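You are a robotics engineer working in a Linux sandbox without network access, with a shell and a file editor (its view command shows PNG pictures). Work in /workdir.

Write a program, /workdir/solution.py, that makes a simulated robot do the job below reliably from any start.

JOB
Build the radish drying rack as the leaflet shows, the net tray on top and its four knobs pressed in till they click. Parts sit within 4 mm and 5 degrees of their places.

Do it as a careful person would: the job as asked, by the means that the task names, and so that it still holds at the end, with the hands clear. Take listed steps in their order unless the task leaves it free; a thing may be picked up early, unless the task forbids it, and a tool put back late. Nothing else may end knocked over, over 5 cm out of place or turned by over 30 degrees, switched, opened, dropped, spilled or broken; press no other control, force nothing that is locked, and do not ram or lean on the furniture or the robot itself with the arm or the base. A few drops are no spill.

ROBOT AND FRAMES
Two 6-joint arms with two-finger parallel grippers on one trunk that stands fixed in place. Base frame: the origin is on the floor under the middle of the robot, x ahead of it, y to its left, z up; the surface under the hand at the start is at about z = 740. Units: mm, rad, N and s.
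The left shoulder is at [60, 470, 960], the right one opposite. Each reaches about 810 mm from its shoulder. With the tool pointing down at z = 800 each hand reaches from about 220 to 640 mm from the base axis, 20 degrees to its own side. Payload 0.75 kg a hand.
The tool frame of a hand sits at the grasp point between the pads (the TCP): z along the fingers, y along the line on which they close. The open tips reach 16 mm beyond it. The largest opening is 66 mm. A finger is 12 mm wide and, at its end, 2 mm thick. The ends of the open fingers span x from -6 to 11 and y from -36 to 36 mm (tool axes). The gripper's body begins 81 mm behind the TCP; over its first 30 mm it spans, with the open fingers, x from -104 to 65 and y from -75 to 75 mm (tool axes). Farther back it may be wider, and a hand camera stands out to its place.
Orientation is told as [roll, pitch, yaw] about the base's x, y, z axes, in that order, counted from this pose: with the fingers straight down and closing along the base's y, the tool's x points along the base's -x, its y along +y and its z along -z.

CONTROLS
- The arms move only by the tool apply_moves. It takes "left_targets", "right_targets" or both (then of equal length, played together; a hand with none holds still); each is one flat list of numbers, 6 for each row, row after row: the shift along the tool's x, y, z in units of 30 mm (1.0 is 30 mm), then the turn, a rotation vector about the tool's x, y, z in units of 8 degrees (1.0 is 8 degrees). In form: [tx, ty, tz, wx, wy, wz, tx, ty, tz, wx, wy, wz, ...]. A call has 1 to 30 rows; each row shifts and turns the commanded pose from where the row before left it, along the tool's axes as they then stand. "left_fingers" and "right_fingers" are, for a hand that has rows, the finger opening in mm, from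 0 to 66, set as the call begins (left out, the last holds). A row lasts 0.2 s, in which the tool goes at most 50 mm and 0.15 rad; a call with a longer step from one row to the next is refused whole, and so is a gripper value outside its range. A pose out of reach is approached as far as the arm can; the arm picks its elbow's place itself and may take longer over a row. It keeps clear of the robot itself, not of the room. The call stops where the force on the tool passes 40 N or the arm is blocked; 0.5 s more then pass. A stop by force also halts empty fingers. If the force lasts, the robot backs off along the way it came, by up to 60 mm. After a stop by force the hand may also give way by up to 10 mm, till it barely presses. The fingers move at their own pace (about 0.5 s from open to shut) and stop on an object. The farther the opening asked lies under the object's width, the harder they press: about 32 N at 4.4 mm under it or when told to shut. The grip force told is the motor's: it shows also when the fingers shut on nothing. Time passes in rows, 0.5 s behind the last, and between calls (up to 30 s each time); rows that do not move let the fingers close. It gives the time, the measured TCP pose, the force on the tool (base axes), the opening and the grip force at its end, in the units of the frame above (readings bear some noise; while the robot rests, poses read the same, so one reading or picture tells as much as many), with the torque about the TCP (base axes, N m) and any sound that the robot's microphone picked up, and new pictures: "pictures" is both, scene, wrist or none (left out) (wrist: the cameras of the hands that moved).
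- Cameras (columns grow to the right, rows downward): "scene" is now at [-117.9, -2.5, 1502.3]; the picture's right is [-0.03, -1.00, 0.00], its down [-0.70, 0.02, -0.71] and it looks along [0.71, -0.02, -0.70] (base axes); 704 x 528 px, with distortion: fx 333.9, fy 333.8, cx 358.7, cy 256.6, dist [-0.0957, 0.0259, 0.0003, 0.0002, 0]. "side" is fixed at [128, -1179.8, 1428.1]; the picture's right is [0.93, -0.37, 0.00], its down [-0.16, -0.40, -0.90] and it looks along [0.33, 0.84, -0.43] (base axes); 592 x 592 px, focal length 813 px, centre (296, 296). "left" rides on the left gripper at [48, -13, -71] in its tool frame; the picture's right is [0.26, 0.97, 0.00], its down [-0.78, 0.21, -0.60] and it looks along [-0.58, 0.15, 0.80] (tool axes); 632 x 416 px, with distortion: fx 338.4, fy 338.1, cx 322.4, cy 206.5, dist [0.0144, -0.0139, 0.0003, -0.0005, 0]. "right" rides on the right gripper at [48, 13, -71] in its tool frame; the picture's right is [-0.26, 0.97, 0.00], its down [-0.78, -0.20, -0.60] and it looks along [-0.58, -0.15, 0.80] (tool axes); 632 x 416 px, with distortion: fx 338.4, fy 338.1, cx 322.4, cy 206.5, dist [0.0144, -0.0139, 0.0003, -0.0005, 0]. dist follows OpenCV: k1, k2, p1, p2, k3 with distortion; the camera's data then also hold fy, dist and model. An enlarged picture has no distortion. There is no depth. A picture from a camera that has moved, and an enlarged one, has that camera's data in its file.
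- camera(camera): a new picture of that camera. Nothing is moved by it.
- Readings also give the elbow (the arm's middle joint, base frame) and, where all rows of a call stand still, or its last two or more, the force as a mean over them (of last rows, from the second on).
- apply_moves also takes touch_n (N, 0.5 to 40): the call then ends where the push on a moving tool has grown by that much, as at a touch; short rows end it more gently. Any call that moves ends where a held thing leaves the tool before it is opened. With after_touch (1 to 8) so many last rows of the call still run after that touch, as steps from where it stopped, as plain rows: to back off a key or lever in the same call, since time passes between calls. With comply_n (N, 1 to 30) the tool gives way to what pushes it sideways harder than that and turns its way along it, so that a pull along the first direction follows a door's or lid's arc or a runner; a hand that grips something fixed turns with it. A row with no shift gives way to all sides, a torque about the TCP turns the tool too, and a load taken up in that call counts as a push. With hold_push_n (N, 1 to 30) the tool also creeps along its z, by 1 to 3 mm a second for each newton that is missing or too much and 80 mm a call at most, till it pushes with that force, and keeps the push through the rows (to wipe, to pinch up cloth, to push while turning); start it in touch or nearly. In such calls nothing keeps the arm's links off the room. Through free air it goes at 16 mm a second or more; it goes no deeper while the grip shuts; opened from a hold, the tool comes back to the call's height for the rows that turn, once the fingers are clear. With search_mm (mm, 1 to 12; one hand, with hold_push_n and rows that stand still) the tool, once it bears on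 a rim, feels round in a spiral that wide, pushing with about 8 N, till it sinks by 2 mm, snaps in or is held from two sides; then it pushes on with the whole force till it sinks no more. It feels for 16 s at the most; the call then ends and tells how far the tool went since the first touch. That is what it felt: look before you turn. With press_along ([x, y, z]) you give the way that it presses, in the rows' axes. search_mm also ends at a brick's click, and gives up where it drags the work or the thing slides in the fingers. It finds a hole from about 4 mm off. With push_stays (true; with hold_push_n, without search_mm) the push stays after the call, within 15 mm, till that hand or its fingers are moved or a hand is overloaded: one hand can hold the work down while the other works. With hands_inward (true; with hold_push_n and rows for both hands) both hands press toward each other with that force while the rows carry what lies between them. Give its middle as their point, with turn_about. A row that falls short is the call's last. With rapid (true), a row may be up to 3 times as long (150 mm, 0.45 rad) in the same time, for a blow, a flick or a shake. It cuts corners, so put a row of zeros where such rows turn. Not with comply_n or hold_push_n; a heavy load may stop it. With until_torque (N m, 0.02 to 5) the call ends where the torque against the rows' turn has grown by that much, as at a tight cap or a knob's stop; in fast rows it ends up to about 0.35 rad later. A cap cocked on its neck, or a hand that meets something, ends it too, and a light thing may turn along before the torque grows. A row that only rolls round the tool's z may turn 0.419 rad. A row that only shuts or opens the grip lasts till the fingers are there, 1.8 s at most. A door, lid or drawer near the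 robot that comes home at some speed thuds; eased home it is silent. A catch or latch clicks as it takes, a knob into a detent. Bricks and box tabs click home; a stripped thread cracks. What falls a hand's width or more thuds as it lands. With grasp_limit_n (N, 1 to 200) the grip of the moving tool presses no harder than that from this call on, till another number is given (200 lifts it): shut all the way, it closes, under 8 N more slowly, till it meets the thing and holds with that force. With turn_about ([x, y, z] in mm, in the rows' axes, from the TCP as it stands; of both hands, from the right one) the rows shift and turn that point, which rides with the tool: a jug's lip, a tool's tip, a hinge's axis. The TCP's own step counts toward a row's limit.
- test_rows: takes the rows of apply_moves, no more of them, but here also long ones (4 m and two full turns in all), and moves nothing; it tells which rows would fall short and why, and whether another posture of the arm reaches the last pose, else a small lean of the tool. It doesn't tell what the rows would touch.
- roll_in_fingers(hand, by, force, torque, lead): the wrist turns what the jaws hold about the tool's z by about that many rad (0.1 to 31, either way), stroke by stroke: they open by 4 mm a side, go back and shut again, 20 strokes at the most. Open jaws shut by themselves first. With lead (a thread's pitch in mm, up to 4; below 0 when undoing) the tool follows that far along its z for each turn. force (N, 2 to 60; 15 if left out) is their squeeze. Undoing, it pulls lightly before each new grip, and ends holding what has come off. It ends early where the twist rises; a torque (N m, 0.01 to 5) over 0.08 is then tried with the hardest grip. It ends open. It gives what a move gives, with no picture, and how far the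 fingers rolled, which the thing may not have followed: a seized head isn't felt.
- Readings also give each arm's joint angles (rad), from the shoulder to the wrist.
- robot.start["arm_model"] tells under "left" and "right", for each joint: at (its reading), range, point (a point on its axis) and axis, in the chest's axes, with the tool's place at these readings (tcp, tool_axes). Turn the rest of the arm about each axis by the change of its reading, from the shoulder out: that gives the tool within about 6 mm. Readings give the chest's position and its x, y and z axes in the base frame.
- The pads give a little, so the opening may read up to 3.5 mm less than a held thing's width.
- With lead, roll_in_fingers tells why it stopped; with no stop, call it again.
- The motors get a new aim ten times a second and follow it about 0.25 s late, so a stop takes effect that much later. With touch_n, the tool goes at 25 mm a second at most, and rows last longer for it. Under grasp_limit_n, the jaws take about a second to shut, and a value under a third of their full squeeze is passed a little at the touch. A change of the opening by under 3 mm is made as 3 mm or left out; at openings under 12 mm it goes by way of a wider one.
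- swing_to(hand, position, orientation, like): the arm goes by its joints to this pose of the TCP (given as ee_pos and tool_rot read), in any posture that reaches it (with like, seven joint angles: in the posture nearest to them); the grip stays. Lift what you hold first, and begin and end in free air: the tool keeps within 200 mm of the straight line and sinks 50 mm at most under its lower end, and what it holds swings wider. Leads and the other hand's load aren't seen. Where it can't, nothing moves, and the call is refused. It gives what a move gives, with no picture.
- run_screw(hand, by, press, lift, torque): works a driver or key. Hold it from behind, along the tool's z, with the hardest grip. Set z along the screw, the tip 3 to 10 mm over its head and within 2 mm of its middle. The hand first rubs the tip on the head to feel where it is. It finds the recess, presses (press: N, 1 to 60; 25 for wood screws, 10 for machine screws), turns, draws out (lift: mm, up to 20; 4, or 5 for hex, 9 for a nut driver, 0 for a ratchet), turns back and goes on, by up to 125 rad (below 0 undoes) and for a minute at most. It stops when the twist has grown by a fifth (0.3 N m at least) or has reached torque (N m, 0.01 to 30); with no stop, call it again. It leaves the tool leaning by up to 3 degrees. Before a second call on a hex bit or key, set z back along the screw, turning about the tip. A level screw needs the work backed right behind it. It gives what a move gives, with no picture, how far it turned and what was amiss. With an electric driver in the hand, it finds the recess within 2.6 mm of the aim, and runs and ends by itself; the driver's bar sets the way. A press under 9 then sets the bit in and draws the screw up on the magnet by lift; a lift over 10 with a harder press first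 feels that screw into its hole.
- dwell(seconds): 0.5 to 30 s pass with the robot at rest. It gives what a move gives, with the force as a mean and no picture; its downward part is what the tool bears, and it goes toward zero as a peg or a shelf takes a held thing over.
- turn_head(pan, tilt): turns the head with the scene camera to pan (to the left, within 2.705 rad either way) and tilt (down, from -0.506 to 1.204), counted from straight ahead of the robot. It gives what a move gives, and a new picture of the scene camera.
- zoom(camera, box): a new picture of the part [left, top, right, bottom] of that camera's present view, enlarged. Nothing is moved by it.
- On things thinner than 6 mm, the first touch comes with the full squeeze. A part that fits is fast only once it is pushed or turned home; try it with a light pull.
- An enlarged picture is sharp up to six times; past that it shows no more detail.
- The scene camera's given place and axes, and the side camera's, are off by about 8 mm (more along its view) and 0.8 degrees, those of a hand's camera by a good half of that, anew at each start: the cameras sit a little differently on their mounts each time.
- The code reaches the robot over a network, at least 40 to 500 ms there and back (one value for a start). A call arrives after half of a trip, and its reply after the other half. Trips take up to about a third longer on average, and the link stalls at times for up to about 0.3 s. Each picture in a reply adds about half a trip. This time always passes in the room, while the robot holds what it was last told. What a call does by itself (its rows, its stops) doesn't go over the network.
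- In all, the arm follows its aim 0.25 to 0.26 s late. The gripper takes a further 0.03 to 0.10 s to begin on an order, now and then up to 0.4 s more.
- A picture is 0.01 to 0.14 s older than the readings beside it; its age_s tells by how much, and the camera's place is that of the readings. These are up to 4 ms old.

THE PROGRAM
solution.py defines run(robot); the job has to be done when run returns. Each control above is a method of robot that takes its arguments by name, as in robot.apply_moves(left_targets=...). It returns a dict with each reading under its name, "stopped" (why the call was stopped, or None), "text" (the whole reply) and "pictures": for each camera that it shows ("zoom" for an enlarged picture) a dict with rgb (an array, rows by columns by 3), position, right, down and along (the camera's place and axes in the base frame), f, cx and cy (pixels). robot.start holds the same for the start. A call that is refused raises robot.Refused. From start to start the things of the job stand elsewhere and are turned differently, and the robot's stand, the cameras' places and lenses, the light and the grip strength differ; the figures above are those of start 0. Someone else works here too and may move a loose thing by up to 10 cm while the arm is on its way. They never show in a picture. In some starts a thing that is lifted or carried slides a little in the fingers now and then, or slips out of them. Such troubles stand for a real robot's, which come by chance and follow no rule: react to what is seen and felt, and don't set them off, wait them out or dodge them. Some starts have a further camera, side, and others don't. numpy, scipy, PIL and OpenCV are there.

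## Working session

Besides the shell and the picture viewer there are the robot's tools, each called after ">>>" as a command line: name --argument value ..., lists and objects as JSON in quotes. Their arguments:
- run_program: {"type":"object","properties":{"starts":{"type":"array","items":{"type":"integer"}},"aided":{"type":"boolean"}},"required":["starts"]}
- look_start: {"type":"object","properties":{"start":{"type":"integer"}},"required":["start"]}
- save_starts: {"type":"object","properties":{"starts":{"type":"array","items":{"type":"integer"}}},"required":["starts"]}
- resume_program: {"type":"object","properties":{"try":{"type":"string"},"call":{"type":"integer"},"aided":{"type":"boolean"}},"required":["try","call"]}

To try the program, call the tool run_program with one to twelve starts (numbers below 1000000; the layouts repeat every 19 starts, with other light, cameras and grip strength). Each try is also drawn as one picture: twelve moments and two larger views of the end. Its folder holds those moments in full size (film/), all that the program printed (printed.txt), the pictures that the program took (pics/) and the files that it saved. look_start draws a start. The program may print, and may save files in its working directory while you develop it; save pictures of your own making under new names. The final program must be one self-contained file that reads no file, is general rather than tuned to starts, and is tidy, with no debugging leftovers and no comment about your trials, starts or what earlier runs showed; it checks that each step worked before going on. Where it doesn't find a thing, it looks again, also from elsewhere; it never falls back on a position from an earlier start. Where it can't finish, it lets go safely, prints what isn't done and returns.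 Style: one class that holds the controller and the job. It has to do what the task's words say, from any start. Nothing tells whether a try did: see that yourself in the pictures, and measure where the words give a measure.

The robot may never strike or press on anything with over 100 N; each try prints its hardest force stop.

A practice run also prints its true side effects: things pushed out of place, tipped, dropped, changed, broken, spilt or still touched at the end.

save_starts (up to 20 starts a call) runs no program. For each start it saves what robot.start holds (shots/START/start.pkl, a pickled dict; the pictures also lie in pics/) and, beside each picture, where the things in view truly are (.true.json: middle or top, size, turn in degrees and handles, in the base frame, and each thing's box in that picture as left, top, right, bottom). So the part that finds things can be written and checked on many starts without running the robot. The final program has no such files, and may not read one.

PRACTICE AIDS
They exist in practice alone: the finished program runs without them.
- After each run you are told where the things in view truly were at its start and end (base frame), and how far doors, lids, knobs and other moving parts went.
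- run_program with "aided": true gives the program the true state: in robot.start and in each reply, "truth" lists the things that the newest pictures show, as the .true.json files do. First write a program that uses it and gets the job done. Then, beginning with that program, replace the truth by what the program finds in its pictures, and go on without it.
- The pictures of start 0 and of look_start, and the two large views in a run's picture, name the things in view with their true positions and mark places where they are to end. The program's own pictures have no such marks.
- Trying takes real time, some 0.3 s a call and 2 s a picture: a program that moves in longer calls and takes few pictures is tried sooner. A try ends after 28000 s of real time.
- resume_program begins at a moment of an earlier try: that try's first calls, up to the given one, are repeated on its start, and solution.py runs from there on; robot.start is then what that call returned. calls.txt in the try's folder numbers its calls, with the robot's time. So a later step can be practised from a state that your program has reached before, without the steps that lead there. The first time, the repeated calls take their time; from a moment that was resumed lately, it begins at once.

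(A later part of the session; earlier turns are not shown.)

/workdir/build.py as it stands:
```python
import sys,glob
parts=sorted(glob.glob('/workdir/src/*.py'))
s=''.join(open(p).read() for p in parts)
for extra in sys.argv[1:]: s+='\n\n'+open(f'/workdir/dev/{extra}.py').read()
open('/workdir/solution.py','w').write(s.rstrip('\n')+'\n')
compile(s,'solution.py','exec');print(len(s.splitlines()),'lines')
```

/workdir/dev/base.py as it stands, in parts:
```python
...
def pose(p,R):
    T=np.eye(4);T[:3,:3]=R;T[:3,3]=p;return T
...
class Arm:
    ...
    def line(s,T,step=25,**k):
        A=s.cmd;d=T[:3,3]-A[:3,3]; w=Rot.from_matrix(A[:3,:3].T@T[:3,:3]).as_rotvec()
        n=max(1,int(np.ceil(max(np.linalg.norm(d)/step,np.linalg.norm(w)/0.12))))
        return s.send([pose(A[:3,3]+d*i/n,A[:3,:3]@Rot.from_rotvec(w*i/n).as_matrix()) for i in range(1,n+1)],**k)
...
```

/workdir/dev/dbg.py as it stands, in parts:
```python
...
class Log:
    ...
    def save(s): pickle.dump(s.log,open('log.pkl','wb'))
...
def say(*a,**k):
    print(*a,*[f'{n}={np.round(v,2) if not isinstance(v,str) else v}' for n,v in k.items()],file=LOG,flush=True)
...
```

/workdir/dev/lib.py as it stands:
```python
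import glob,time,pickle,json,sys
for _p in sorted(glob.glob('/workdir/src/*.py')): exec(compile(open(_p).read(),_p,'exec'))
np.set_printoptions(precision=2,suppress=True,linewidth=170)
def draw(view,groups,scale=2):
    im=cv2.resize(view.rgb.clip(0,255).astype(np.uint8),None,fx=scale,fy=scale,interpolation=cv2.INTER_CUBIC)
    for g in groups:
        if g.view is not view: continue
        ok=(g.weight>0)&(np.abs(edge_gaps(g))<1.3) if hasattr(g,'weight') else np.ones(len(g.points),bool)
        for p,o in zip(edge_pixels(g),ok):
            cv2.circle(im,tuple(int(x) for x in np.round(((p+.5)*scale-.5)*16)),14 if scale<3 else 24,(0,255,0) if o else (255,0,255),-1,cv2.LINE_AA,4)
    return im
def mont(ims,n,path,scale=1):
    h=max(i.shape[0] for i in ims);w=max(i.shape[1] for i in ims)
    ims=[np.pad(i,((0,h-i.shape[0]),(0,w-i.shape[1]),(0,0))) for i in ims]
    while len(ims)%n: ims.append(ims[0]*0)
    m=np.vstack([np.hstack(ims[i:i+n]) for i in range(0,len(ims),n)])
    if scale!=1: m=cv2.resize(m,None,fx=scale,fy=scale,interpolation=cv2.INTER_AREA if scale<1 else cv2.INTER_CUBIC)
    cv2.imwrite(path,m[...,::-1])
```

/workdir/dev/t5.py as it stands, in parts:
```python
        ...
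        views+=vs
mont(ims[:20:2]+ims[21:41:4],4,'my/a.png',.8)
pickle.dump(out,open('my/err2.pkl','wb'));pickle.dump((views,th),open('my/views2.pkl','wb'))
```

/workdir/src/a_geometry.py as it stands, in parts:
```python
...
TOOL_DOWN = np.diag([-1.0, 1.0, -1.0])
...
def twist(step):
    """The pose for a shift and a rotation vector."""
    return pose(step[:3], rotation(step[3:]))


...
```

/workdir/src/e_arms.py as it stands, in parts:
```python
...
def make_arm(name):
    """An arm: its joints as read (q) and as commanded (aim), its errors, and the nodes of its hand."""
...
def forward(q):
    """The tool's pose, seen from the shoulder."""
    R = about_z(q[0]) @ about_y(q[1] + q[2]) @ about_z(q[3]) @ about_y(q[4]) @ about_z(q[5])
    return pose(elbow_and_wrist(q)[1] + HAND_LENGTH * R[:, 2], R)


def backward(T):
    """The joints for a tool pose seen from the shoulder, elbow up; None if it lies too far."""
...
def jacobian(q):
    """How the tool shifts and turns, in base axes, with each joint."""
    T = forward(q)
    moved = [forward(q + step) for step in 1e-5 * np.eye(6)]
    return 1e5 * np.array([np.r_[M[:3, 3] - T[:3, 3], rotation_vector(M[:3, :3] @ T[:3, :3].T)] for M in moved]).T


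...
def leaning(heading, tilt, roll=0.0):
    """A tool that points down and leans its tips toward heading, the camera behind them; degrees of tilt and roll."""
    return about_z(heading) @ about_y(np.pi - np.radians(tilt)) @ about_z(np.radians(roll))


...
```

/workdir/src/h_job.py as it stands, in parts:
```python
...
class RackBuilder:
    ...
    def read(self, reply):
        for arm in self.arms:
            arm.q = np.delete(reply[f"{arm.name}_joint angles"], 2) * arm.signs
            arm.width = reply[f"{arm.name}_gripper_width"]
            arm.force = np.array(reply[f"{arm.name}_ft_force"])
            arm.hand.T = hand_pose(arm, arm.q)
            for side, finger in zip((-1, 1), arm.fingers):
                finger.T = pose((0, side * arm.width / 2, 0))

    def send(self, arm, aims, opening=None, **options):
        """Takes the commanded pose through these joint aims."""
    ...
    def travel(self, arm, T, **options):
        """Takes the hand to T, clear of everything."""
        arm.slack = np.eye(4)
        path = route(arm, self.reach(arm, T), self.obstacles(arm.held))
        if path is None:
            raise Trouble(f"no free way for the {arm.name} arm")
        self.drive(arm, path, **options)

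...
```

```bash
cd /workdir; tail -n +9 runs/007_start2/dbg.txt | cut -c1-260
```

```text
[22 78s] pre ag=[  0.9 212. ] slack=[-0.1 -0.   0.   0.  -0.  -0. ] moved=[-0.6 -0.2  0.   0.   0.   0.1]
   post [-24.   -0.   16.   -0.2   0.1  -0. ]
[26 82s] settled miss=[-0.8 -0.4 -0.7 -0.4 -0.   0.2] F=[ 2.3  1.2 -1.8] w=40.0 uq=[  0.6 -18.5   8.7  -3.3   4.1  -5.1] sag=[-2.5 -8.5  0.7  0.7 -0.9 -2.6]
[27 84s] glided miss=[ 0.8  0.3  2.   0.5 -0.1 -0.2] F=[-2.4 -1.2  0.6] w=40.0 uq=[-1.8  5.8 -7.6 -9.1 -4.5  5.4] sag=[  1.2  -4.2   0.4 -13.1   0.5   7.9]
[31 88s] settled miss=[-0.9 -1.3 -1.   0.1  0.5  0. ] F=[-0.5 -0.5 -0.8] w=40.0 uq=[ -0.5 -17.4  -8.2 -19.2   1.1  16.9] sag=[  2.5  -7.4  -0.2 -23.2  -3.9  19.4]
[32 89s] at ag=[  0.7 234. ] slack=[-0.3  0.1 -0.2  0.1 -0.1 -0. ] moved=[ 0.1 -0.5 -0.   0.   0.   0.1]
   post [-24.   -0.   16.   -0.3   0.2  -0. ]
[36 92s] settled miss=[ 0.6  0.1  0.   0.2 -0.3 -0.3] F=[ 2.3  1.5 -0.7] w=40.0 uq=[ -3.1 -16.4   7.3  -9.3  -5.9   4.9] sag=[ -0.1  -6.4  -0.7 -13.3  -0.9   7.4]
[37 94s] gripped miss=[ 0.8 -0.3  0.   0.2 -0.3 -0.2] F=[ 2.2  1.5 -0.5] w=17.7 uq=[ -2.1 -16.4   7.3 -10.3  -5.9   8.9] sag=[ -0.1  -6.4  -0.7 -13.3  -0.9   7.4]
    ["right joints allow a turn about the tool's z of: [3.142, -2.967]"]
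[38 95s] lift miss=[-0.5 -0.7 -2.3 -0.1  0.1  0.2] F=[-0.2 -0.7 -2.4] w=17.7 uq=[  4.1 -20.4 -11.2 -11.2   8.5  11.6] sag=[ -0.1  -6.4  -0.7 -13.3  -0.9   7.4]
    ["right joints allow a turn about the tool's z of: [3.142, -2.967]"]
[39 97s] lift miss=[-0.4 -0.2 -2.1  0.1  0.1 -0.3] F=[-0.4 -0.3 -3.3] w=17.7 uq=[  3.2 -20.4 -10.9 -10.3   9.1   6.3] sag=[ -0.1  -6.4  -0.7 -13.3  -0.9   7.4]
    ["right joints allow a turn about the tool's z of: [3.142, -2.967]"]
[40 99s] lift miss=[-1.1 -0.  -2.2 -0.2  0.3 -0.1] F=[ 0.1  0.  -1.8] w=17.7 uq=[  0.9 -20.7  -9.1  -8.3   2.6   1.4] sag=[ -0.1  -6.4  -0.7 -13.3  -0.9   7.4]
    ["right joints allow a turn about the tool's z of: [3.142, -2.967]"]
[41 102s] travelled miss=[ 2.7 -2.   0.2 -0.4 -0.3 -0.1] F=[0.2 0.1 1.2] w=17.7 uq=[ 0.5 -0.2 14.8 -7.4 -9.2  7.7] sag=[  3.5 -10.2   6.8  -3.4  -4.2   5.2]
[46 107s] hover held ag=[  0.7 137. ] moved=[ 0.5 -0.3 -0.3  0.3 -0.1  0. ] left=[0.4 0.2 0.4 0.4 0.9 3. ]
[46 107s] hover ag=[  0.9 139. ] slack=[-0.1 -0.1  0.1  0.  -0.  -0. ] moved=[ 0.1 -0.8  0.   0.  -0.  -0.4]
[50 110s] settled miss=[-0.8 -2.4 -2.5 -0.7  0.5  0. ] F=[-2.  -0.2  1. ] w=17.7 uq=[-0.6 -0.1 10.8 -9.9 -6.7 -3. ] sag=[  2.4 -10.1   2.8  -5.9 -11.7  -0.5]
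[51 111s] hover held ag=[  0.7 138. ] moved=[-0.2 -0.1 -0.1 -0.2  0.4 -0. ] left=[0.4 0.2 0.5 0.4 0.7 3. ]
[51 111s] hover ag=[  0.9 156. ] slack=[-0.4 -0.1 -0.  -0.   0.   0. ] moved=[ 0.2 -0.6 -0.   0.   0.  -0.2]
[55 115s] settled miss=[ 0.8 -0.1  1.3  0.2 -0.  -0. ] F=[ 0.5  0.3 -1.8] w=17.7 uq=[ -1.3 -30.4   1.2  -3.6 -13.8   2.5] sag=[  1.7 -20.4   9.2  -7.6  -8.8   5. ]
[56 117s] down 8 miss=[ 1.3  1.2 15.1  0.7 -0.7 -0.1] F=[-0.6  0.2  1.1] w=17.7 uq=[  4.3   3.5  12.4 -14.5  -5.8   7.7] sag=[  1.7 -20.4   9.2  -7.6  -8.8   5. ]
    ["right joints allow a turn about the tool's z of: [3.142, -2.967]"]
[57 119s] down 0 miss=[ 1.4  2.1 10.4  0.6 -1.1 -0.1] F=[-1.8 -0.1  6.2] w=17.7 uq=[ 1.7  9.4 12.2 -6.  -7.7 -1.5] sag=[  1.7 -20.4   9.2  -7.6  -8.8   5. ]
    ["right joints allow a turn about the tool's z of: [3.142, -2.967]"]
[58 121s] down -5 miss=[ 1.9  1.8  2.4  0.7 -0.7 -0. ] F=[-4.  -2.3  1.3] w=17.7 uq=[-1.3  1.8  2.  -7.3 -8.6  3.7] sag=[  1.7 -20.4   9.2  -7.6  -8.8   5. ]
    ["right joints allow a turn about the tool's z of: [3.142, -2.967]"]
[59 123s] down -10 miss=[ 2.6  1.6 -0.9  0.7 -1.  -0. ] F=[0.4 0.2 5.2] w=17.7 uq=[-1.3  5.2 14.6 -9.8 -6.5  5.8] sag=[  1.7 -20.4   9.2  -7.6  -8.8   5. ]
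    ["right joints allow a turn about the tool's z of: [3.142, -2.967]"]
[60 124s] in held ag=[  0.5 127. ] moved=[-0.3 -0.6  0.4 -1.   1.  -0. ] left=[1.2 0.5 0.4 0.8 1.6 3. ]
[60 124s] in ag=[  0.9 161. ] slack=[-0.5 -0.1 -0.6 -0.1  0.1  0. ] moved=[-0.2  0.4 -0.   0.   0.   0.2]
   truth {'name': 'bamboo post', 'centre': [565.0, -153.0, 801.0], 'size': [19.0, 19.0, 82.0], 'yaw': -91.0, 'tilt': 2, 'foot_top_z': [760.0, 843.0]}
[62 126s] opened miss=[ 2.9  1.1  0.3  0.6 -1.1 -0.2] F=[ 0.9  1.  -0.6] w=39.7 uq=[ -1.3  -9.4  17.2  -7.6 -13.8   1.5] sag=[  1.7 -20.4   9.2  -7.6  -8.8   5. ]
    ["right joints allow a turn about the tool's z of: [3.142, -2.967]"]
[64 129s] after ag=[  0.8 238. ] slack=[-0.2  0.  -0.3 -0.   0.1 -0. ] moved=[0.2 0.7 0.  0.  0.  0. ]
   post [110.   68.   32.   -0.5  -0.1   0. ]
   truth {'name': 'bamboo post', 'centre': [564.0, -154.0, 801.0], 'size': [19.0, 19.0, 82.0], 'yaw': -91.0, 'tilt': 0, 'foot_top_z': [760.0, 842.0]}
[66 132s] pre ag=[  1. 226.] slack=[-0.1 -0.   0.1  0.1 -0.   0. ] moved=[-0.4 -0.1  0.   0.   0.   0.3]
   post [24.   0.  16.  -0.1  0.1  0. ]
[70 136s] settled miss=[ 0.4 -0.7 -2.   0.1 -0.   0.1] F=[ 2.1  2.1 -0.6] w=39.7 uq=[ -1.1 -21.4  12.   -6.1  -8.1   4.3] sag=[  1.9 -11.4   4.  -10.1  -3.1   6.8]
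[71 138s] glided miss=[ 1.2  2.4  4.5  0.1 -0.6  0.1] F=[-3.1 -1.8  1.1] w=39.7 uq=[ 0.1  5.4 -0.2 -5.4 -9.8  1.5] sag=[-2.9 -4.6  7.8 -1.4 -4.8 -1. ]
[75 141s] settled miss=[-1.8 -1.  -1.2 -0.4  0.3  0.3] F=[ 2.6  0.7 -1.7] w=39.7 uq=[  3.  -19.2  16.3 -10.1  -0.9   8.2] sag=[ 0.  -9.2  8.3 -6.1 -5.9  5.7]
[76 142s] at ag=[  0.9 257. ] slack=[-0.2  0.1  0.   0.1 -0.   0. ] moved=[-0.3 -0.6 -0.   0.   0.   0. ]
   post [24.  -0.  16.   0.  -0.2  0. ]
[80 146s] settled miss=[ 1.9 -0.4  0.6  0.2 -0.1 -0.1] F=[-0.1  0.3 -0.6] w=39.7 uq=[ -0.6 -22.4   1.8 -14.2 -12.7  10. ] sag=[  2.4 -12.4   9.8 -10.2  -7.7   7.5]
[81 147s] gripped miss=[ 4.   0.5  1.6  0.4 -0.7 -0.2] F=[1.8 0.3 0. ] w=17.7 uq=[ -0.6 -22.4   3.8 -12.2  -4.7   8. ] sag=[  2.4 -12.4   9.8 -10.2  -7.7   7.5]
    ["right joints allow a turn about the tool's z of: [3.142, -2.967]"]
[82 149s] lift miss=[-0.7 -0.1 -2.  -0.2 -0.   0.2] F=[ 4.   1.3 -2.3] w=17.7 uq=[  3.6 -25.1  14.1  -9.2   1.3   9. ] sag=[  2.4 -12.4   9.8 -10.2  -7.7   7.5]
    ["right joints allow a turn about the tool's z of: [3.142, -2.967]"]
[83 150s] lift miss=[-1.6 -0.3 -2.7 -0.3  0.3 -0. ] F=[ 0.3 -0.1 -2.4] w=17.7 uq=[ -1.7 -26.4  -0.   -3.7  -4.3   1.6] sag=[  2.4 -12.4   9.8 -10.2  -7.7   7.5]
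    ["right joints allow a turn about the tool's z of: [3.142, -2.967]"]
[84 152s] lift miss=[-2.7  0.2 -3.  -0.1  0.7  0.1] F=[-0.3 -0.2 -1.7] w=17.7 uq=[ -1.8 -27.1   0.9 -12.7  -9.6   8.8] sag=[  2.4 -12.4   9.8 -10.2  -7.7   7.5]
    ["right joints allow a turn about the tool's z of: [3.142, -2.967]"]
[85 154s] travelled miss=[-0.2  1.6  2.4 -0.1 -0.6  0.1] F=[0.8 0.7 0.6] w=17.7 uq=[ -1.1   2.1  18.2   1.6 -11.7  -5.4] sag=[-4.1 -7.9 10.2  5.6 -6.7 -7.9]
[90 159s] hover held ag=[  0.9 115. ] moved=[1.7 0.1 0.3 1.2 0.2 0. ] left=[0.5 0.3 0.3 0.3 0.7 3. ]
[90 159s] hover ag=[  0.9 204. ] slack=[-0.1 -0.  -0.1 -0.1  0.1  0. ] moved=[ 0.2 -0.3  0.   0.   0.   0.1]
[94 163s] settled miss=[-2.  -3.1 -2.7 -0.5  0.4 -0. ] F=[ 2.5  1.5 -1.2] w=17.7 uq=[ -3.6 -17.1  10.   -4.7   3.   -6.6] sag=[-0.6 -7.1  2.  -0.7 -2.  -4.1]
[95 164s] hover held ag=[  0.8 124. ] moved=[-0.  -0.  -0.1 -0.1  0.2 -0. ] left=[0.6 0.3 0.3 0.4 0.8 3. ]
[95 164s] hover ag=[  0.9 178. ] slack=[-0.1 -0.1 -0.2 -0.1  0.2  0.1] moved=[-0.2  0.1  0.   0.   0.  -0.1]
[99 167s] settled miss=[-1.6  0.1 -1.  -0.2  0.1  0.1] F=[ 2.  -0.2  0. ] w=17.7 uq=[  2.3 -17.1  15.2  -9.6  -5.    6.3] sag=[ -0.7  -7.1   7.2  -5.6 -10.    3.8]
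[100 169s] down 8 miss=[-0.1 -0.8  8.  -0.1  0.1 -0.3] F=[-0.4  0.1  0.5] w=17.7 uq=[ -3.4   3.   14.5   0.1 -18.9  -4.6] sag=[ -0.7  -7.1   7.2  -5.6 -10.    3.8]
    ["right joints allow a turn about the tool's z of: [2.967, -2.967]"]
[101 170s] down 0 miss=[ 0.7  0.2  0.4 -0.1  0.1 -0.3] F=[-1.8 -0.5  2.3] w=17.7 uq=[ -3.7   1.3  20.4  -1.6 -21.   -3.4] sag=[ -0.7  -7.1   7.2  -5.6 -10.    3.8]
    ["right joints allow a turn about the tool's z of: [2.967, -2.967]"]
[102 171s] down -5 miss=[ 2.2  0.9 -0.3  0.3 -0.3 -0.3] F=[-2.1 -0.9  8.2] w=17.7 uq=[ -2.7   9.7  21.1   0.4 -20.1  -2.9] sag=[ -0.7  -7.1   7.2  -5.6 -10.    3.8]
    ["right joints allow a turn about the tool's z of: [2.967, -2.967]"]
[103 173s] down -10 miss=[ 3.9  3.3 -0.4  1.2 -1.1 -0.2] F=[-4.7 -3.7 15.8] w=17.7 uq=[-3.7 20.2 18.6 -5.6 -8.   1.6] sag=[ -0.7  -7.1   7.2  -5.6 -10.    3.8]
    ["right joints allow a turn about the tool's z of: [2.967, -2.967]"]
[104 174s] in held ag=[  0.6 111. ] moved=[ 1.1 -0.3  0.8 -1.8  0.5 -0. ] left=[1.9 1.  0.5 0.9 1.9 3. ]
[104 174s] in ag=[  0.9 201. ] slack=[ 0.  -0.1 -0.5 -0.2  0.3  0.1] moved=[-0.6  0.6 -0.   0.   0.   0.2]
   truth {'name': 'bamboo post', 'centre': [432.0, -163.0, 802.0], 'size': [19.0, 19.0, 82.0], 'yaw': -80.0, 'tilt': 5, 'foot_top_z': [760.0, 844.0]}
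[106 176s] opened miss=[ 4.3  3.1 -0.1  1.3 -0.9 -0.2] F=[0.6 0.3 0.9] w=39.7 uq=[ -1.7   2.9  15.2  -6.6 -13.    6.3] sag=[ -0.7  -7.1   7.2  -5.6 -10.    3.8]
    ["right joints allow a turn about the tool's z of: [2.967, -2.967]"]
[108 179s] after ag=[  0.8 375. ] slack=[-0.1  0.1 -0.2 -0.1  0.2  0. ] moved=[ 1.1  0.1  0.  -0.   0.   0.1]
   post [110.  -68.   32.   -0.7  -0.3  -0. ]
   truth {'name': 'bamboo post', 'centre': [430.0, -166.0, 801.0], 'size': [19.0, 19.0, 82.0], 'yaw': -80.0, 'tilt': 0, 'foot_top_z': [760.0, 842.0]}
```

```bash
cd /workdir; cat > dev/j1.py <<'EOF'
exec(open('/workdir/dev/lib.py').read())
np.set_printoptions(precision=0,suppress=True,linewidth=200,formatter={'float':lambda x:'%5.0f'%x})
def seq(run,h):
    L=pickle.load(open(f'/workdir/runs/{run}/log.pkl','rb'));a=make_arm(h)
    J=lambda r:np.delete(r[h+'_joint angles'],2)*a.signs
    T=forward(J(L[0][2]));out=[]
    for i,(n,k,r) in enumerate(L):
        if h+'_joint angles' not in r: continue
        us=[]
        for row in np.reshape(k.get(h+'_targets',[]),(-1,6)):
            T=T@twist(row*np.r_[[30]*3,[np.radians(8)]*3]);us.append(backward(T))
        out.append(dict(i=i,t=r['t'],u=backward(T),us=us,q=J(r),r=r,k=k))
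    return out
if __name__=='__main__':
  S=seq(sys.argv[1],sys.argv[2])
  for a,b in zip(S,S[1:]):
    if int(sys.argv[3])<=b['i']<=int(sys.argv[4]): print('%3d %5.1f %2d'%(b['i'],b['t']-a['t'],len(b['us'])),'du',1000*(b['u']-a['u']),'dq',1000*(b['q']-a['q']),'u-q',1000*(b['u']-b['q']))
EOF
python dev/j1.py 007_start2 right 21 55;python dev/j1.py 007_start2 right 85 99
```

```text
 21   5.5 24 du [ 1172   508   182   -46 -1024    67] dq [ 1180   483   152   -52 -1011    68] u-q [    1     5    10    -8    -5     4]
 22   0.9  1 du [    0     0     0     0     0     0] dq [    0     0     0     0     0     0] u-q [    1     5    10    -8    -5     4]
 23   1.1  1 du [  -21     4    17    23    -4   -11] dq [  -19     4    20    26   -10   -17] u-q [   -1     4     6   -11     1    10]
 24   0.9  1 du [   10    -0   -19   -19    16    16] dq [    8     1    -7   -21    20    19] u-q [    2     3    -6    -9    -2     6]
 25   0.9  1 du [  -10   -21    20    18   -24   -13] dq [   -5     0     3    14   -22    -9] u-q [   -3   -18    11    -5    -4     2]
 26   0.9  1 du [    7    -1     0   -12    18    -0] dq [    4    -1     2   -14    10     7] u-q [    1   -19     9    -3     4    -5]
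 27   1.9  6 du [   -9   165   -63    13  -112    -2] dq [   -7   141   -47    19  -103   -12] u-q [   -2     6    -8    -9    -5     5]
 28   0.8  1 du [    9     4    -0   -22    11    15] dq [    5     7    -4   -15     6    10] u-q [    2     3    -4   -16     1    10]
 29   1.1  1 du [   -8   -23    20     9   -15     0] dq [   -5    -2     4    10    -7    -1] u-q [   -1   -17    12   -17    -7    11]
 30   0.9  1 du [    9    -0     0   -17    12     0] dq [    7     0     3   -26     0    10] u-q [    1   -17     9    -7     6     1]
 31   0.8  1 du [  -10     0   -19    25     2   -14] dq [   -9     0    -2    37     7   -30] u-q [   -0   -17    -8   -19     1    17]
 32   0.9  1 du [    0     0     0     0     0     0] dq [    0     0    -1     1     0     0] u-q [   -0   -17    -7   -20     1    17]
 33   1.1  1 du [    9     0    -1   -25   -15    22] dq [    7     0    -2   -33   -13    35] u-q [    2   -17    -6   -12    -1     4]
 34   0.9  1 du [  -10     0    18    23    18   -23] dq [   -7    -1     2    26    16   -35] u-q [   -1   -16    10   -16     1    16]
 35   0.9  1 du [    9     0     0   -19   -18    22] dq [    5     0     1   -14    -3    20] u-q [    3   -16     9   -21   -14    18]
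 36   0.9  1 du [   -8    -0     0    11    -5    -8] dq [   -2     0     2    -1   -13     5] u-q [   -3   -16     7    -9    -6     5]
 37   1.2  2 du [    0     0     0     0     0     0] dq [   -1     0     0     1     0    -4] u-q [   -2   -16     7   -10    -6     9]
 38   1.5  4 du [    6   -18   -22     5    39    -9] dq [    0   -14    -3     6    25   -12] u-q [    4   -20   -11   -11     8    12]
 39   1.5  4 du [    0   -18    -4     2    22     4] dq [    1   -18    -4     1    21     9] u-q [    3   -20   -11   -10     9     6]
 40   1.9  6 du [   -0   -30    -8     1    39    -7] dq [    2   -30   -10    -1    45    -2] u-q [    1   -21    -9    -8     3     1]
 41   3.7 15 du [  -10   346  -606     4   274   -13] dq [  -10   325  -630     3   286   -19] u-q [    0    -0    15    -7    -9     8]
 42   0.9  1 du [    9   -24     7    18    -3    -7] dq [    7     0     7    14    -1    -4] u-q [    2   -24    15    -4   -11     4]
 43   0.8  1 du [  -10    -4     0   -12    -2     7] dq [   -7     0     7    -7    -7     6] u-q [   -1   -28     8    -9    -7     5]
 44   0.9  1 du [    9    -4   -23    11    15    -9] dq [    5     0   -13     9    15    -7] u-q [    3   -31    -1    -7    -7     3]
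 45   0.9  1 du [   -8    -4    22   -14   -20     8] dq [   -5    -5     7    -7   -15     3] u-q [   -0   -30    14   -14   -12     8]
 46   0.9  1 du [    0     0     0     0     0     0] dq [    0    -2     0    -2     0     0] u-q [   -0   -28    14   -12   -12     8]
 47   1.2  1 du [   12    24     9    -6    -3     6] dq [    7     0    18    -5   -13     7] u-q [    5    -4     6   -13    -2     7]
 48   0.9  1 du [    0     6   -25     0    20     0] dq [    1     0    -7    -2    14     0] u-q [    4     2   -12   -11     3     7]
 49   0.8  1 du [   -8     6    -2    11   -14     0] dq [   -1     4    -5     7    -7     4] u-q [   -3     5    -9    -8    -4     3]
 50   0.9  1 du [    0     2    19   -12    13   -10] dq [   -2     7     0   -10    16    -4] u-q [   -1    -0    11   -10    -7    -3]
 51   0.9  1 du [    0     0     0     0     0     0] dq [    0     0     0     0     0     0] u-q [   -1    -0    11   -10    -7    -3]
 52   1.1  1 du [    8   -32    22    11   -43     7] dq [    2     0    14    10   -31    -5] u-q [    6   -32    19    -9   -19     9]
 53   0.9  1 du [    0   -12     8   -15    -2     7] dq [    3   -11     8   -14   -11    10] u-q [    3   -32    20   -11    -9     5]
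 54   0.9  1 du [   -9    -0     0    15    19    -8] dq [   -3     0     4     2    14    -1] u-q [   -3   -32    16     2    -4    -2]
 55   0.9  1 du [    0     0   -20     5   -15    -2] dq [   -2    -2    -5    10    -5    -7] u-q [   -1   -30     1    -4   -14     3]
 85   2.5  9 du [  190   -89   174   -11   -70     9] dq [  189  -118   157   -25   -68    23] u-q [   -1     2    18     2   -12    -5]
 86   0.8  1 du [  -13     4     0    24    -0   -20] dq [  -14     3     1    30    -2   -28] u-q [    0     4    17    -5   -10     2]
 87   0.9  1 du [   13     1     0   -22    13    18] dq [   10     2     4   -21     2    16] u-q [    3     3    13    -6     1     4]
 88   0.9  1 du [   -9    -0   -21    15     0    -8] dq [   -3     2    -4     9     7    -2] u-q [   -3     1    -3     0    -6    -3]
 89   0.8  1 du [    0   -23    -0   -10   -16    -1] dq [    0     0    -7    -2   -14    -9] u-q [   -3   -22     4    -8    -8     5]
 90   0.9  1 du [    0     0     0     0     0     0] dq [   -2    -2     0     0     0    -2] u-q [   -1   -20     4    -8    -8     7]
 91   1.2  1 du [   20    27    28   -40    -0    51] dq [   19     3    16   -42    -2    58] u-q [    0     4    15    -6    -6     0]
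 92   0.8  1 du [   -9     6   -20    10    13   -15] dq [   -5     6    -2     0     7    -7] u-q [   -4     4    -3     4     0    -7]
 93   0.9  1 du [    8     0    -2     2   -14    -3] dq [    3     1    -8     4    -9    -3] u-q [    1     3     2     1    -5    -7]
 94   0.9  1 du [   -7   -21    22   -10    15     0] dq [   -3    -1    14    -4     7     0] u-q [   -4   -17    10    -5     3    -7]
 95   0.9  1 du [    0     0     0     0     0     0] dq [    0     0     0     0     0     0] u-q [   -4   -17    10    -5     3    -7]
 96   1.1  1 du [    9     0   -18    -3   -24    10] dq [    2     0    -4    -2   -16    -4] u-q [    4   -17    -4    -5    -5     7]
 97   0.9  1 du [    1    -0    18     0    12     9] dq [    3     0    -2    -3    14    14] u-q [    2   -17    16    -2    -6     2]
 98   0.8  1 du [   -8     0     4    10   -22   -10] dq [   -5     0     2    14   -14   -14] u-q [   -0   -17    17    -6   -14     6]
 99   0.9  1 du [    9     0     2   -20    12    14] dq [    7     0     4   -16     4    14] u-q [    2   -17    15   -10    -5     6]
```

```bash
cd /workdir; cat > dev/j2.py <<'EOF'
import sys;sys.argv.append('');exec(open('/workdir/dev/j1.py').read().split("if __name__")[0])
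from PIL import Image,ImageDraw
S=seq(sys.argv[1],sys.argv[2]);h=sys.argv[2];X=[];Y=[];D=[]
for a,b in zip(S,S[1:]):
    if len(b['us'])==0: continue
    J=jacobian(b['q']);J[:3]/=1000;w=np.r_[b['r'][h+'_ft_force'],b['r'][h+'_torque']]
    X.append(1000*(b['u']-b['q']));Y.append(-J.T@w);D.append(1000*(b['q']-a['q']))
X,Y,D=map(np.array,(X,Y,D))
im=np.full((700,1200,3),255,np.uint8)
for j in range(6):
    k=np.polyfit(X[:,j],Y[:,j],1);print(j,'K %.1f Nm/rad off %.1f mrad  res %.1f mrad'%(k[0]*1000,-k[1]/k[0],np.std(Y[:,j]-np.polyval(k,X[:,j]))/k[0]))
    ox,oy=(j%3)*400+200,(j//3)*350+175;sy=150/np.percentile(abs(Y[:,j]),97)
    cv2.line(im,(ox-190,oy),(ox+190,oy),(0,0,0));cv2.line(im,(ox,oy-170),(ox,oy+170),(0,0,0));cv2.putText(im,'%d ymax %.2f'%(j,150/sy),(ox-190,oy-150),0,.5,(0,0,0))
    for x,y,d in zip(X[:,j],Y[:,j],D[:,j]): cv2.circle(im,(int(ox+x*5),int(oy-y*sy)),3,(0,0,255) if d>2.5 else (255,0,0) if d<-2.5 else (0,160,0),-1)
cv2.imwrite('my/a.png',im)
EOF
python dev/j2.py 007_start2 right
```

```text
0 K 14.8 Nm/rad off 1.2 mrad  res 17.8 mrad
1 K 52.1 Nm/rad off -12.5 mrad  res 21.9 mrad
2 K 64.0 Nm/rad off 2.1 mrad  res 9.2 mrad
3 K 0.6 Nm/rad off -5.0 mrad  res 121.9 mrad
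4 K -11.9 Nm/rad off 1.6 mrad  res -36.2 mrad
5 K 0.7 Nm/rad off 7.1 mrad  res 42.4 mrad
```

View /workdir/my/a.png

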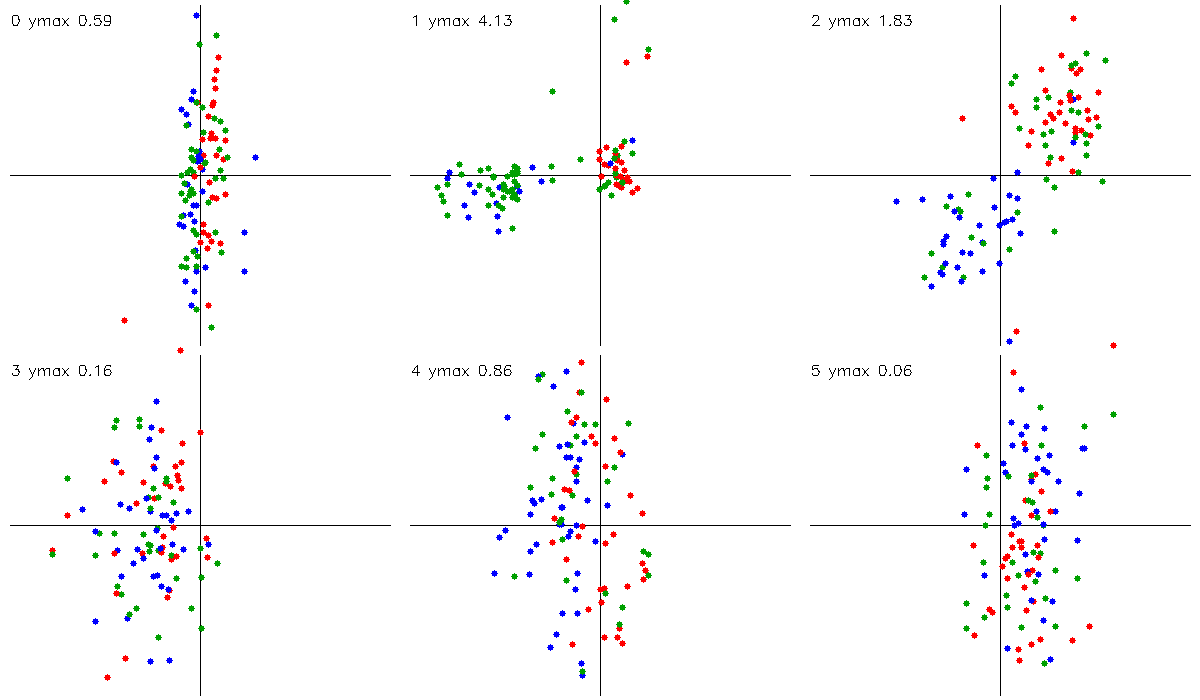

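```bash
cd /workdir; cat > dev/e2.py <<'EOF'
class X(RackBuilder):
    def work(s):
        arm=s.arms[1]
        s.travel(arm,pose((600,-250,920),leaning(0.39,20)))
        for j in (1,2,4,0,3):
            e=np.eye(6)[j]/1000
            for d,n in ((3,10),(-3,18)) if j in (1,2) else ((2,8),(-2,12)):
                for _ in range(n): s.send(arm,[arm.aim+d*e])
            for d in (30,-30,30,-30): s.send(arm,[arm.aim+d*e]);s.send(arm,[arm.aim])
            for d in (30,-30): s.send(arm,[arm.aim+d*e*k/8 for k in range(1,9)]);s.send(arm,[arm.aim])
def run(robot):
    rb=Log(robot)
    try: X(rb).work()
    except Exception: say(traceback.format_exc());print(traceback.format_exc())
    finally: rb.save()
EOF
python build.py dbg e2
```

```text
903 lines
```

>>> run_program --starts '[2]' --aided true

```text
start 2: the program ran to its end; ended at 172 s after 177 calls; force stops 0; side effects: none; picture: runs/008_start2/film.png
truly, at the start (base frame, mm): drip tray middle [487.0, -50.0, 756.0], turned -85.0 degrees; slatted tray middle [485.0, 441.0, 756.0], turned -134.0 degrees; net tray middle [515.0, -419.0, 756.0], turned 132.0 degrees; bamboo post middle [550.0, 143.0, 785.0], turned -81.0 degrees; bamboo post middle [463.0, -217.0, 785.0], turned -91.0 degrees; bamboo post middle [597.0, 151.0, 785.0], turned -81.0 degrees; bamboo post middle [511.0, -218.0, 785.0], turned -91.0 degrees; bamboo post middle [645.0, 158.0, 785.0], turned -81.0 degrees; bamboo post middle [559.0, -218.0, 785.0], turned -91.0 degrees; bamboo post middle [692.0, 166.0, 785.0], turned -81.0 degrees; bamboo post middle [607.0, -219.0, 785.0], turned -91.0 degrees; corner knob middle [392.0, 162.0, 752.0], turned 158.0 degrees; corner knob middle [316.0, -134.0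, 752.0], turned 140.0 degrees; corner knob middle [407.0, 244.0, 752.0], turned -27.0 degrees; corner knob middle [336.0, 101.0, 752.0], turned 123.0 degrees; peg board middle [487.0, -218.0, 748.0], turned -91.0 degrees
truly, at the end (base frame, mm): drip tray middle [487.0, -50.0, 756.0], turned -85.0 degrees; slatted tray middle [485.0, 441.0, 756.0], turned -134.0 degrees; net tray middle [515.0, -419.0, 756.0], turned 132.0 degrees; bamboo post middle [550.0, 143.0, 785.0], turned -81.0 degrees; bamboo post middle [463.0, -217.0, 785.0], turned -91.0 degrees; bamboo post middle [597.0, 151.0, 785.0], turned -81.0 degrees; bamboo post middle [511.0, -218.0, 785.0], turned -91.0 degrees; bamboo post middle [645.0, 158.0, 785.0], turned -81.0 degrees; bamboo post middle [559.0, -218.0, 785.0], turned -91.0 degrees; bamboo post middle [692.0, 166.0, 785.0], turned -81.0 degrees; bamboo post middle [607.0, -219.0, 785.0], turned -91.0 degrees; corner knob middle [392.0, 162.0, 752.0], turned 158.0 degrees; corner knob middle [316.0, -134.0, 752.0], turned 140.0 degrees; corner knob middle [407.0, 244.0, 752.0], turned -27.0 degrees; corner knob middle [336.0, 101.0, 752.0], turned 123.0 degrees; peg board middle [487.0, -218.0, 748.0], turned -91.0 degrees
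```

```bash
cd /workdir; cat > dev/j3.py <<'EOF'
import sys;exec(open('/workdir/dev/j1.py').read().split("if __name__")[0])
S=seq(sys.argv[1],sys.argv[2])[int(sys.argv[3]):]
U=np.array([s['u'] for s in S]);Q=np.array([s['q'] for s in S]);n=len(S)
im=np.full((900,1300,3),255,np.uint8)
for j in range(6):
    oy=75+150*j;cv2.line(im,(0,oy),(1300,oy),(200,200,200));m=np.median(Q[:,j])
    for A,c in ((U,(0,0,255)),(Q,(255,0,0))):
        P=np.c_[np.arange(n)*1290/n+5,oy-(A[:,j]-m)*2200].astype(np.int32);cv2.polylines(im,[P],False,c,1,cv2.LINE_AA)
        for p in P: cv2.circle(im,tuple(int(x) for x in p),1,c,-1)
    cv2.putText(im,str(j),(3,oy-50),0,.6,(0,0,0))
cv2.imwrite('my/a.png',im)
EOF
python dev/j3.py 008_start2 right 1
```

```text
(no output)
```

View /workdir/my/a.png

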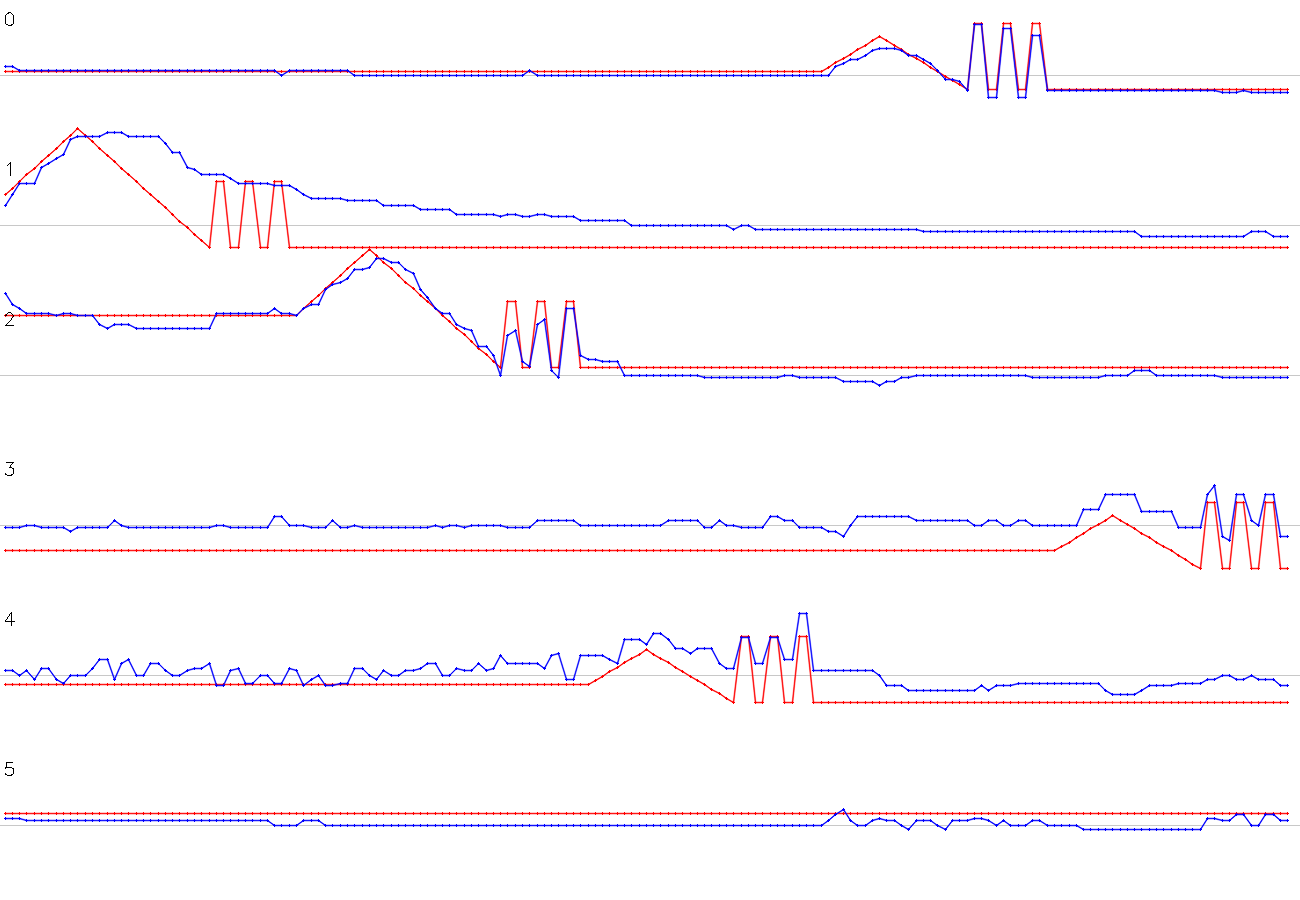

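```bash
cd /workdir; cat > dev/j4.py <<'EOF'
import sys;exec(open('/workdir/dev/j1.py').read().split("if __name__")[0])
np.set_printoptions(formatter={'float':lambda x:'%7.3f'%x})
S=seq('008_start2','right')[1:]
for s in S[:42]:
    T=forward(s['u']);e=Rotation.from_matrix(T[:3,:3]@TOOL_DOWN).as_euler('xyz')
    print(s['i'],e,T[:3,3].round(1),'q-u %4.0f %4.0f %4.0f'%tuple(1000*(s['q']-s['u'])[[1,2,4]]))
print(S[3]['r']['text'][:200]);print(S[3]['k'])
EOF
python dev/j4.py; head -5 runs/008_start2/calls.txt; ls runs/008_start2
```

```text
1 [  0.003  -0.360   0.388] [543.100 220.000 -37.900] q-u   -5   10    6
2 [  0.003  -0.357   0.388] [543.000 220.000 -39.700] q-u   -3    5    6
3 [  0.003  -0.354   0.387] [542.800 220.000 -41.400] q-u   -1    3    4
4 [  0.003  -0.351   0.387] [542.700 219.900 -43.200] q-u   -4    1    6
5 [  0.003  -0.348   0.387] [542.600 219.900 -44.900] q-u   -7    1    2
6 [  0.003  -0.345   0.387] [542.500 219.800 -46.700] q-u   -3    1    7
7 [  0.003  -0.342   0.387] [542.300 219.700 -48.500] q-u   -4    1    7
8 [  0.003  -0.339   0.387] [542.200 219.700 -50.200] q-u   -5   -0    2
9 [  0.003  -0.336   0.387] [542.100 219.600 -52.000] q-u   -6    1    0
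10 [  0.003  -0.333   0.387] [541.900 219.600 -53.700] q-u   -2    1    4
11 [  0.003  -0.330   0.387] [541.800 219.500 -55.500] q-u   -4   -0    4
12 [  0.003  -0.333   0.387] [541.900 219.600 -53.700] q-u   -1   -0    4
13 [  0.003  -0.336   0.387] [542.100 219.600 -52.000] q-u    2   -0    7
14 [  0.003  -0.339   0.387] [542.200 219.700 -50.200] q-u    5   -4   11
15 [  0.003  -0.342   0.387] [542.300 219.700 -48.500] q-u   10   -6   11
16 [  0.003  -0.345   0.387] [542.500 219.800 -46.700] q-u   13   -4    2
17 [  0.003  -0.348   0.387] [542.600 219.900 -44.900] q-u   16   -4    9
18 [  0.003  -0.351   0.387] [542.700 219.900 -43.200] q-u   17   -4   11
19 [  0.003  -0.354   0.387] [542.800 220.000 -41.400] q-u   20   -6    4
20 [  0.003  -0.357   0.388] [543.000 220.000 -39.700] q-u   23   -6    4
21 [  0.003  -0.360   0.388] [543.100 220.000 -37.900] q-u   26   -6    9
22 [  0.003  -0.363   0.388] [543.200 220.100 -36.200] q-u   29   -6    9
23 [  0.003  -0.366   0.388] [543.300 220.100 -34.400] q-u   29   -6    6
24 [  0.003  -0.369   0.388] [543.400 220.200 -32.600] q-u   28   -6    4
25 [  0.003  -0.372   0.388] [543.500 220.200 -30.900] q-u   31   -6    4
26 [  0.003  -0.375   0.388] [543.500 220.200 -29.100] q-u   27   -6    6
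27 [  0.003  -0.378   0.388] [543.600 220.300 -27.400] q-u   29   -6    7
28 [  0.003  -0.381   0.388] [543.700 220.300 -25.600] q-u   30   -6    7
29 [  0.003  -0.384   0.388] [543.800 220.300 -23.800] q-u   33   -6    9
30 [  0.003  -0.354   0.387] [542.800 220.000 -41.400] q-u    3    1   -1
31 [  0.003  -0.354   0.387] [542.800 220.000 -41.400] q-u    3    1   -1
32 [  0.003  -0.384   0.388] [543.800 220.300 -23.800] q-u   31    1    6
33 [  0.003  -0.384   0.388] [543.800 220.300 -23.800] q-u   29    1    7
34 [  0.003  -0.354   0.387] [542.800 220.000 -41.400] q-u   -1    1    0
35 [  0.003  -0.354   0.387] [542.800 220.000 -41.400] q-u   -1    1    0
36 [  0.003  -0.384   0.388] [543.800 220.300 -23.800] q-u   29    1    4
37 [  0.003  -0.384   0.388] [543.800 220.300 -23.800] q-u   29    1    4
38 [  0.003  -0.354   0.387] [542.800 220.000 -41.400] q-u   -2    3    0
39 [  0.003  -0.354   0.387] [542.800 220.000 -41.400] q-u   -2    1    0
40 [  0.003  -0.384   0.388] [543.800 220.300 -23.800] q-u   28    1    7
41 [  0.003  -0.384   0.388] [543.800 220.300 -23.800] q-u   26   -0    6
42 [  0.003  -0.381   0.388] [543.100 220.000 -25.000] q-u   24   -0   -1
t: 6.3
left_ee_pos: [331.7, 120.6, 1038.9]
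left_tool_rot: [0.012, 0.01, -0.002]
left_ft_force: [0.0, 0.4, -0.3]
left_torque: [0.02, -0.04, -0.01]
left_gripper_width: 66.1
left_gripper_force: 0.1
left_
{'right_targets': [0.024274920411088866, -0.00014361491052488812, 0.05346474239125693, -8.134868855206926e-05, 0.021485554843832407, 9.464889851349404e-05]}
1 3.7 s apply_moves
2 4.5 s apply_moves
3 5.4 s apply_moves
4 6.3 s apply_moves
5 7.2 s apply_moves
calls.txt
dbg.txt
film
film.png
log.pkl
pics
printed.txt
solution.py
```

```bash
cd /workdir; cat > dev/e2.py <<'EOF'
class X(RackBuilder):
    def work(s):
        arm=s.arms[1]
        s.travel(arm,pose((600,-250,920),leaning(0.39,20)))
        def go(*rows): s.robot.apply_moves(right_targets=[float(x) for r in rows for x in np.array(r)/np.r_[[30]*3,[np.radians(8)]*3]])
        Z=[0]*6
        for i in range(16): go([0,0,.7*(1 if i<8 else -1),0,0,0])
        for i in range(16): go([0,0,0,0,.0002*(-1)**i,0])
        for i in range(16): go([0,0,0,0,.003*(1 if i<8 else -1),0])
        for i in range(16): go([0,0,0,0,.003*(1 if i<8 else -1),0],Z,Z)
        for i in range(16): go([0,0,0,0,.003*(1 if i<8 else -1),0],[0,0,.05,0,0,0],[0,0,-.05,0,0,0])
        for i in range(16): go([0,0,0,0,.02,0],[0,0,0,0,-.02,0])
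        for i in range(16): go([0,4,0,0,0,0],[0,-4,0,0,0,0])
        for i in range(16): go([0,.7*(1 if i<8 else -1),0,0,0,0])
        for i in range(16): go([0,0,0,0,0,.003*(1 if i<8 else -1)])
def run(robot):
    rb=Log(robot)
    try: X(rb).work()
    except Exception: say(traceback.format_exc());print(traceback.format_exc())
    finally: rb.save()
EOF
python build.py dbg e2
```

```text
908 lines
```

>>> run_program --starts '[2]' --aided true

```text
start 2: the program ran to its end; ended at 150 s after 145 calls; force stops 0; side effects: none; picture: runs/009_start2/film.png
truly, at the start (base frame, mm): drip tray middle [487.0, -50.0, 756.0], turned -85.0 degrees; slatted tray middle [485.0, 441.0, 756.0], turned -134.0 degrees; net tray middle [515.0, -419.0, 756.0], turned 132.0 degrees; bamboo post middle [550.0, 143.0, 785.0], turned -81.0 degrees; bamboo post middle [463.0, -217.0, 785.0], turned -91.0 degrees; bamboo post middle [597.0, 151.0, 785.0], turned -81.0 degrees; bamboo post middle [511.0, -218.0, 785.0], turned -91.0 degrees; bamboo post middle [645.0, 158.0, 785.0], turned -81.0 degrees; bamboo post middle [559.0, -218.0, 785.0], turned -91.0 degrees; bamboo post middle [692.0, 166.0, 785.0], turned -81.0 degrees; bamboo post middle [607.0, -219.0, 785.0], turned -91.0 degrees; corner knob middle [392.0, 162.0, 752.0], turned 158.0 degrees; corner knob middle [316.0, -134.0, 752.0], turned 140.0 degrees; corner knob middle [407.0, 244.0, 752.0], turned -27.0 degrees; corner knob middle [336.0, 101.0, 752.0], turned 123.0 degrees; peg board middle [487.0, -218.0, 748.0], turned -91.0 degrees
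truly, at the end (base frame, mm): drip tray middle [487.0, -50.0, 756.0], turned -85.0 degrees; slatted tray middle [485.0, 441.0, 756.0], turned -134.0 degrees; net tray middle [515.0, -419.0, 756.0], turned 132.0 degrees; bamboo post middle [550.0, 143.0, 785.0], turned -81.0 degrees; bamboo post middle [463.0, -217.0, 785.0], turned -91.0 degrees; bamboo post middle [597.0, 151.0, 785.0], turned -81.0 degrees; bamboo post middle [511.0, -218.0, 785.0], turned -91.0 degrees; bamboo post middle [645.0, 158.0, 785.0], turned -81.0 degrees; bamboo post middle [559.0, -218.0, 785.0], turned -91.0 degrees; bamboo post middle [692.0, 166.0, 785.0], turned -81.0 degrees; bamboo post middle [607.0, -219.0, 785.0], turned -91.0 degrees; corner knob middle [392.0, 162.0, 752.0], turned 158.0 degrees; corner knob middle [316.0, -134.0, 752.0], turned 140.0 degrees; corner knob middle [407.0, 244.0, 752.0], turned -27.0 degrees; corner knob middle [336.0, 101.0, 752.0], turned 123.0 degrees; peg board middle [487.0, -218.0, 748.0], turned -91.0 degrees
```

```bash
cd /workdir; sed -i 's/^cv2.imwrite/for k in range(0,n,16): cv2.line(im,(int(k*1290\/n+9),0),(int(k*1290\/n+9),900),(200,200,200))\ncv2.imwrite/' dev/j3.py; python dev/j3.py 009_start2 right 1
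```

```text
(no output)
```

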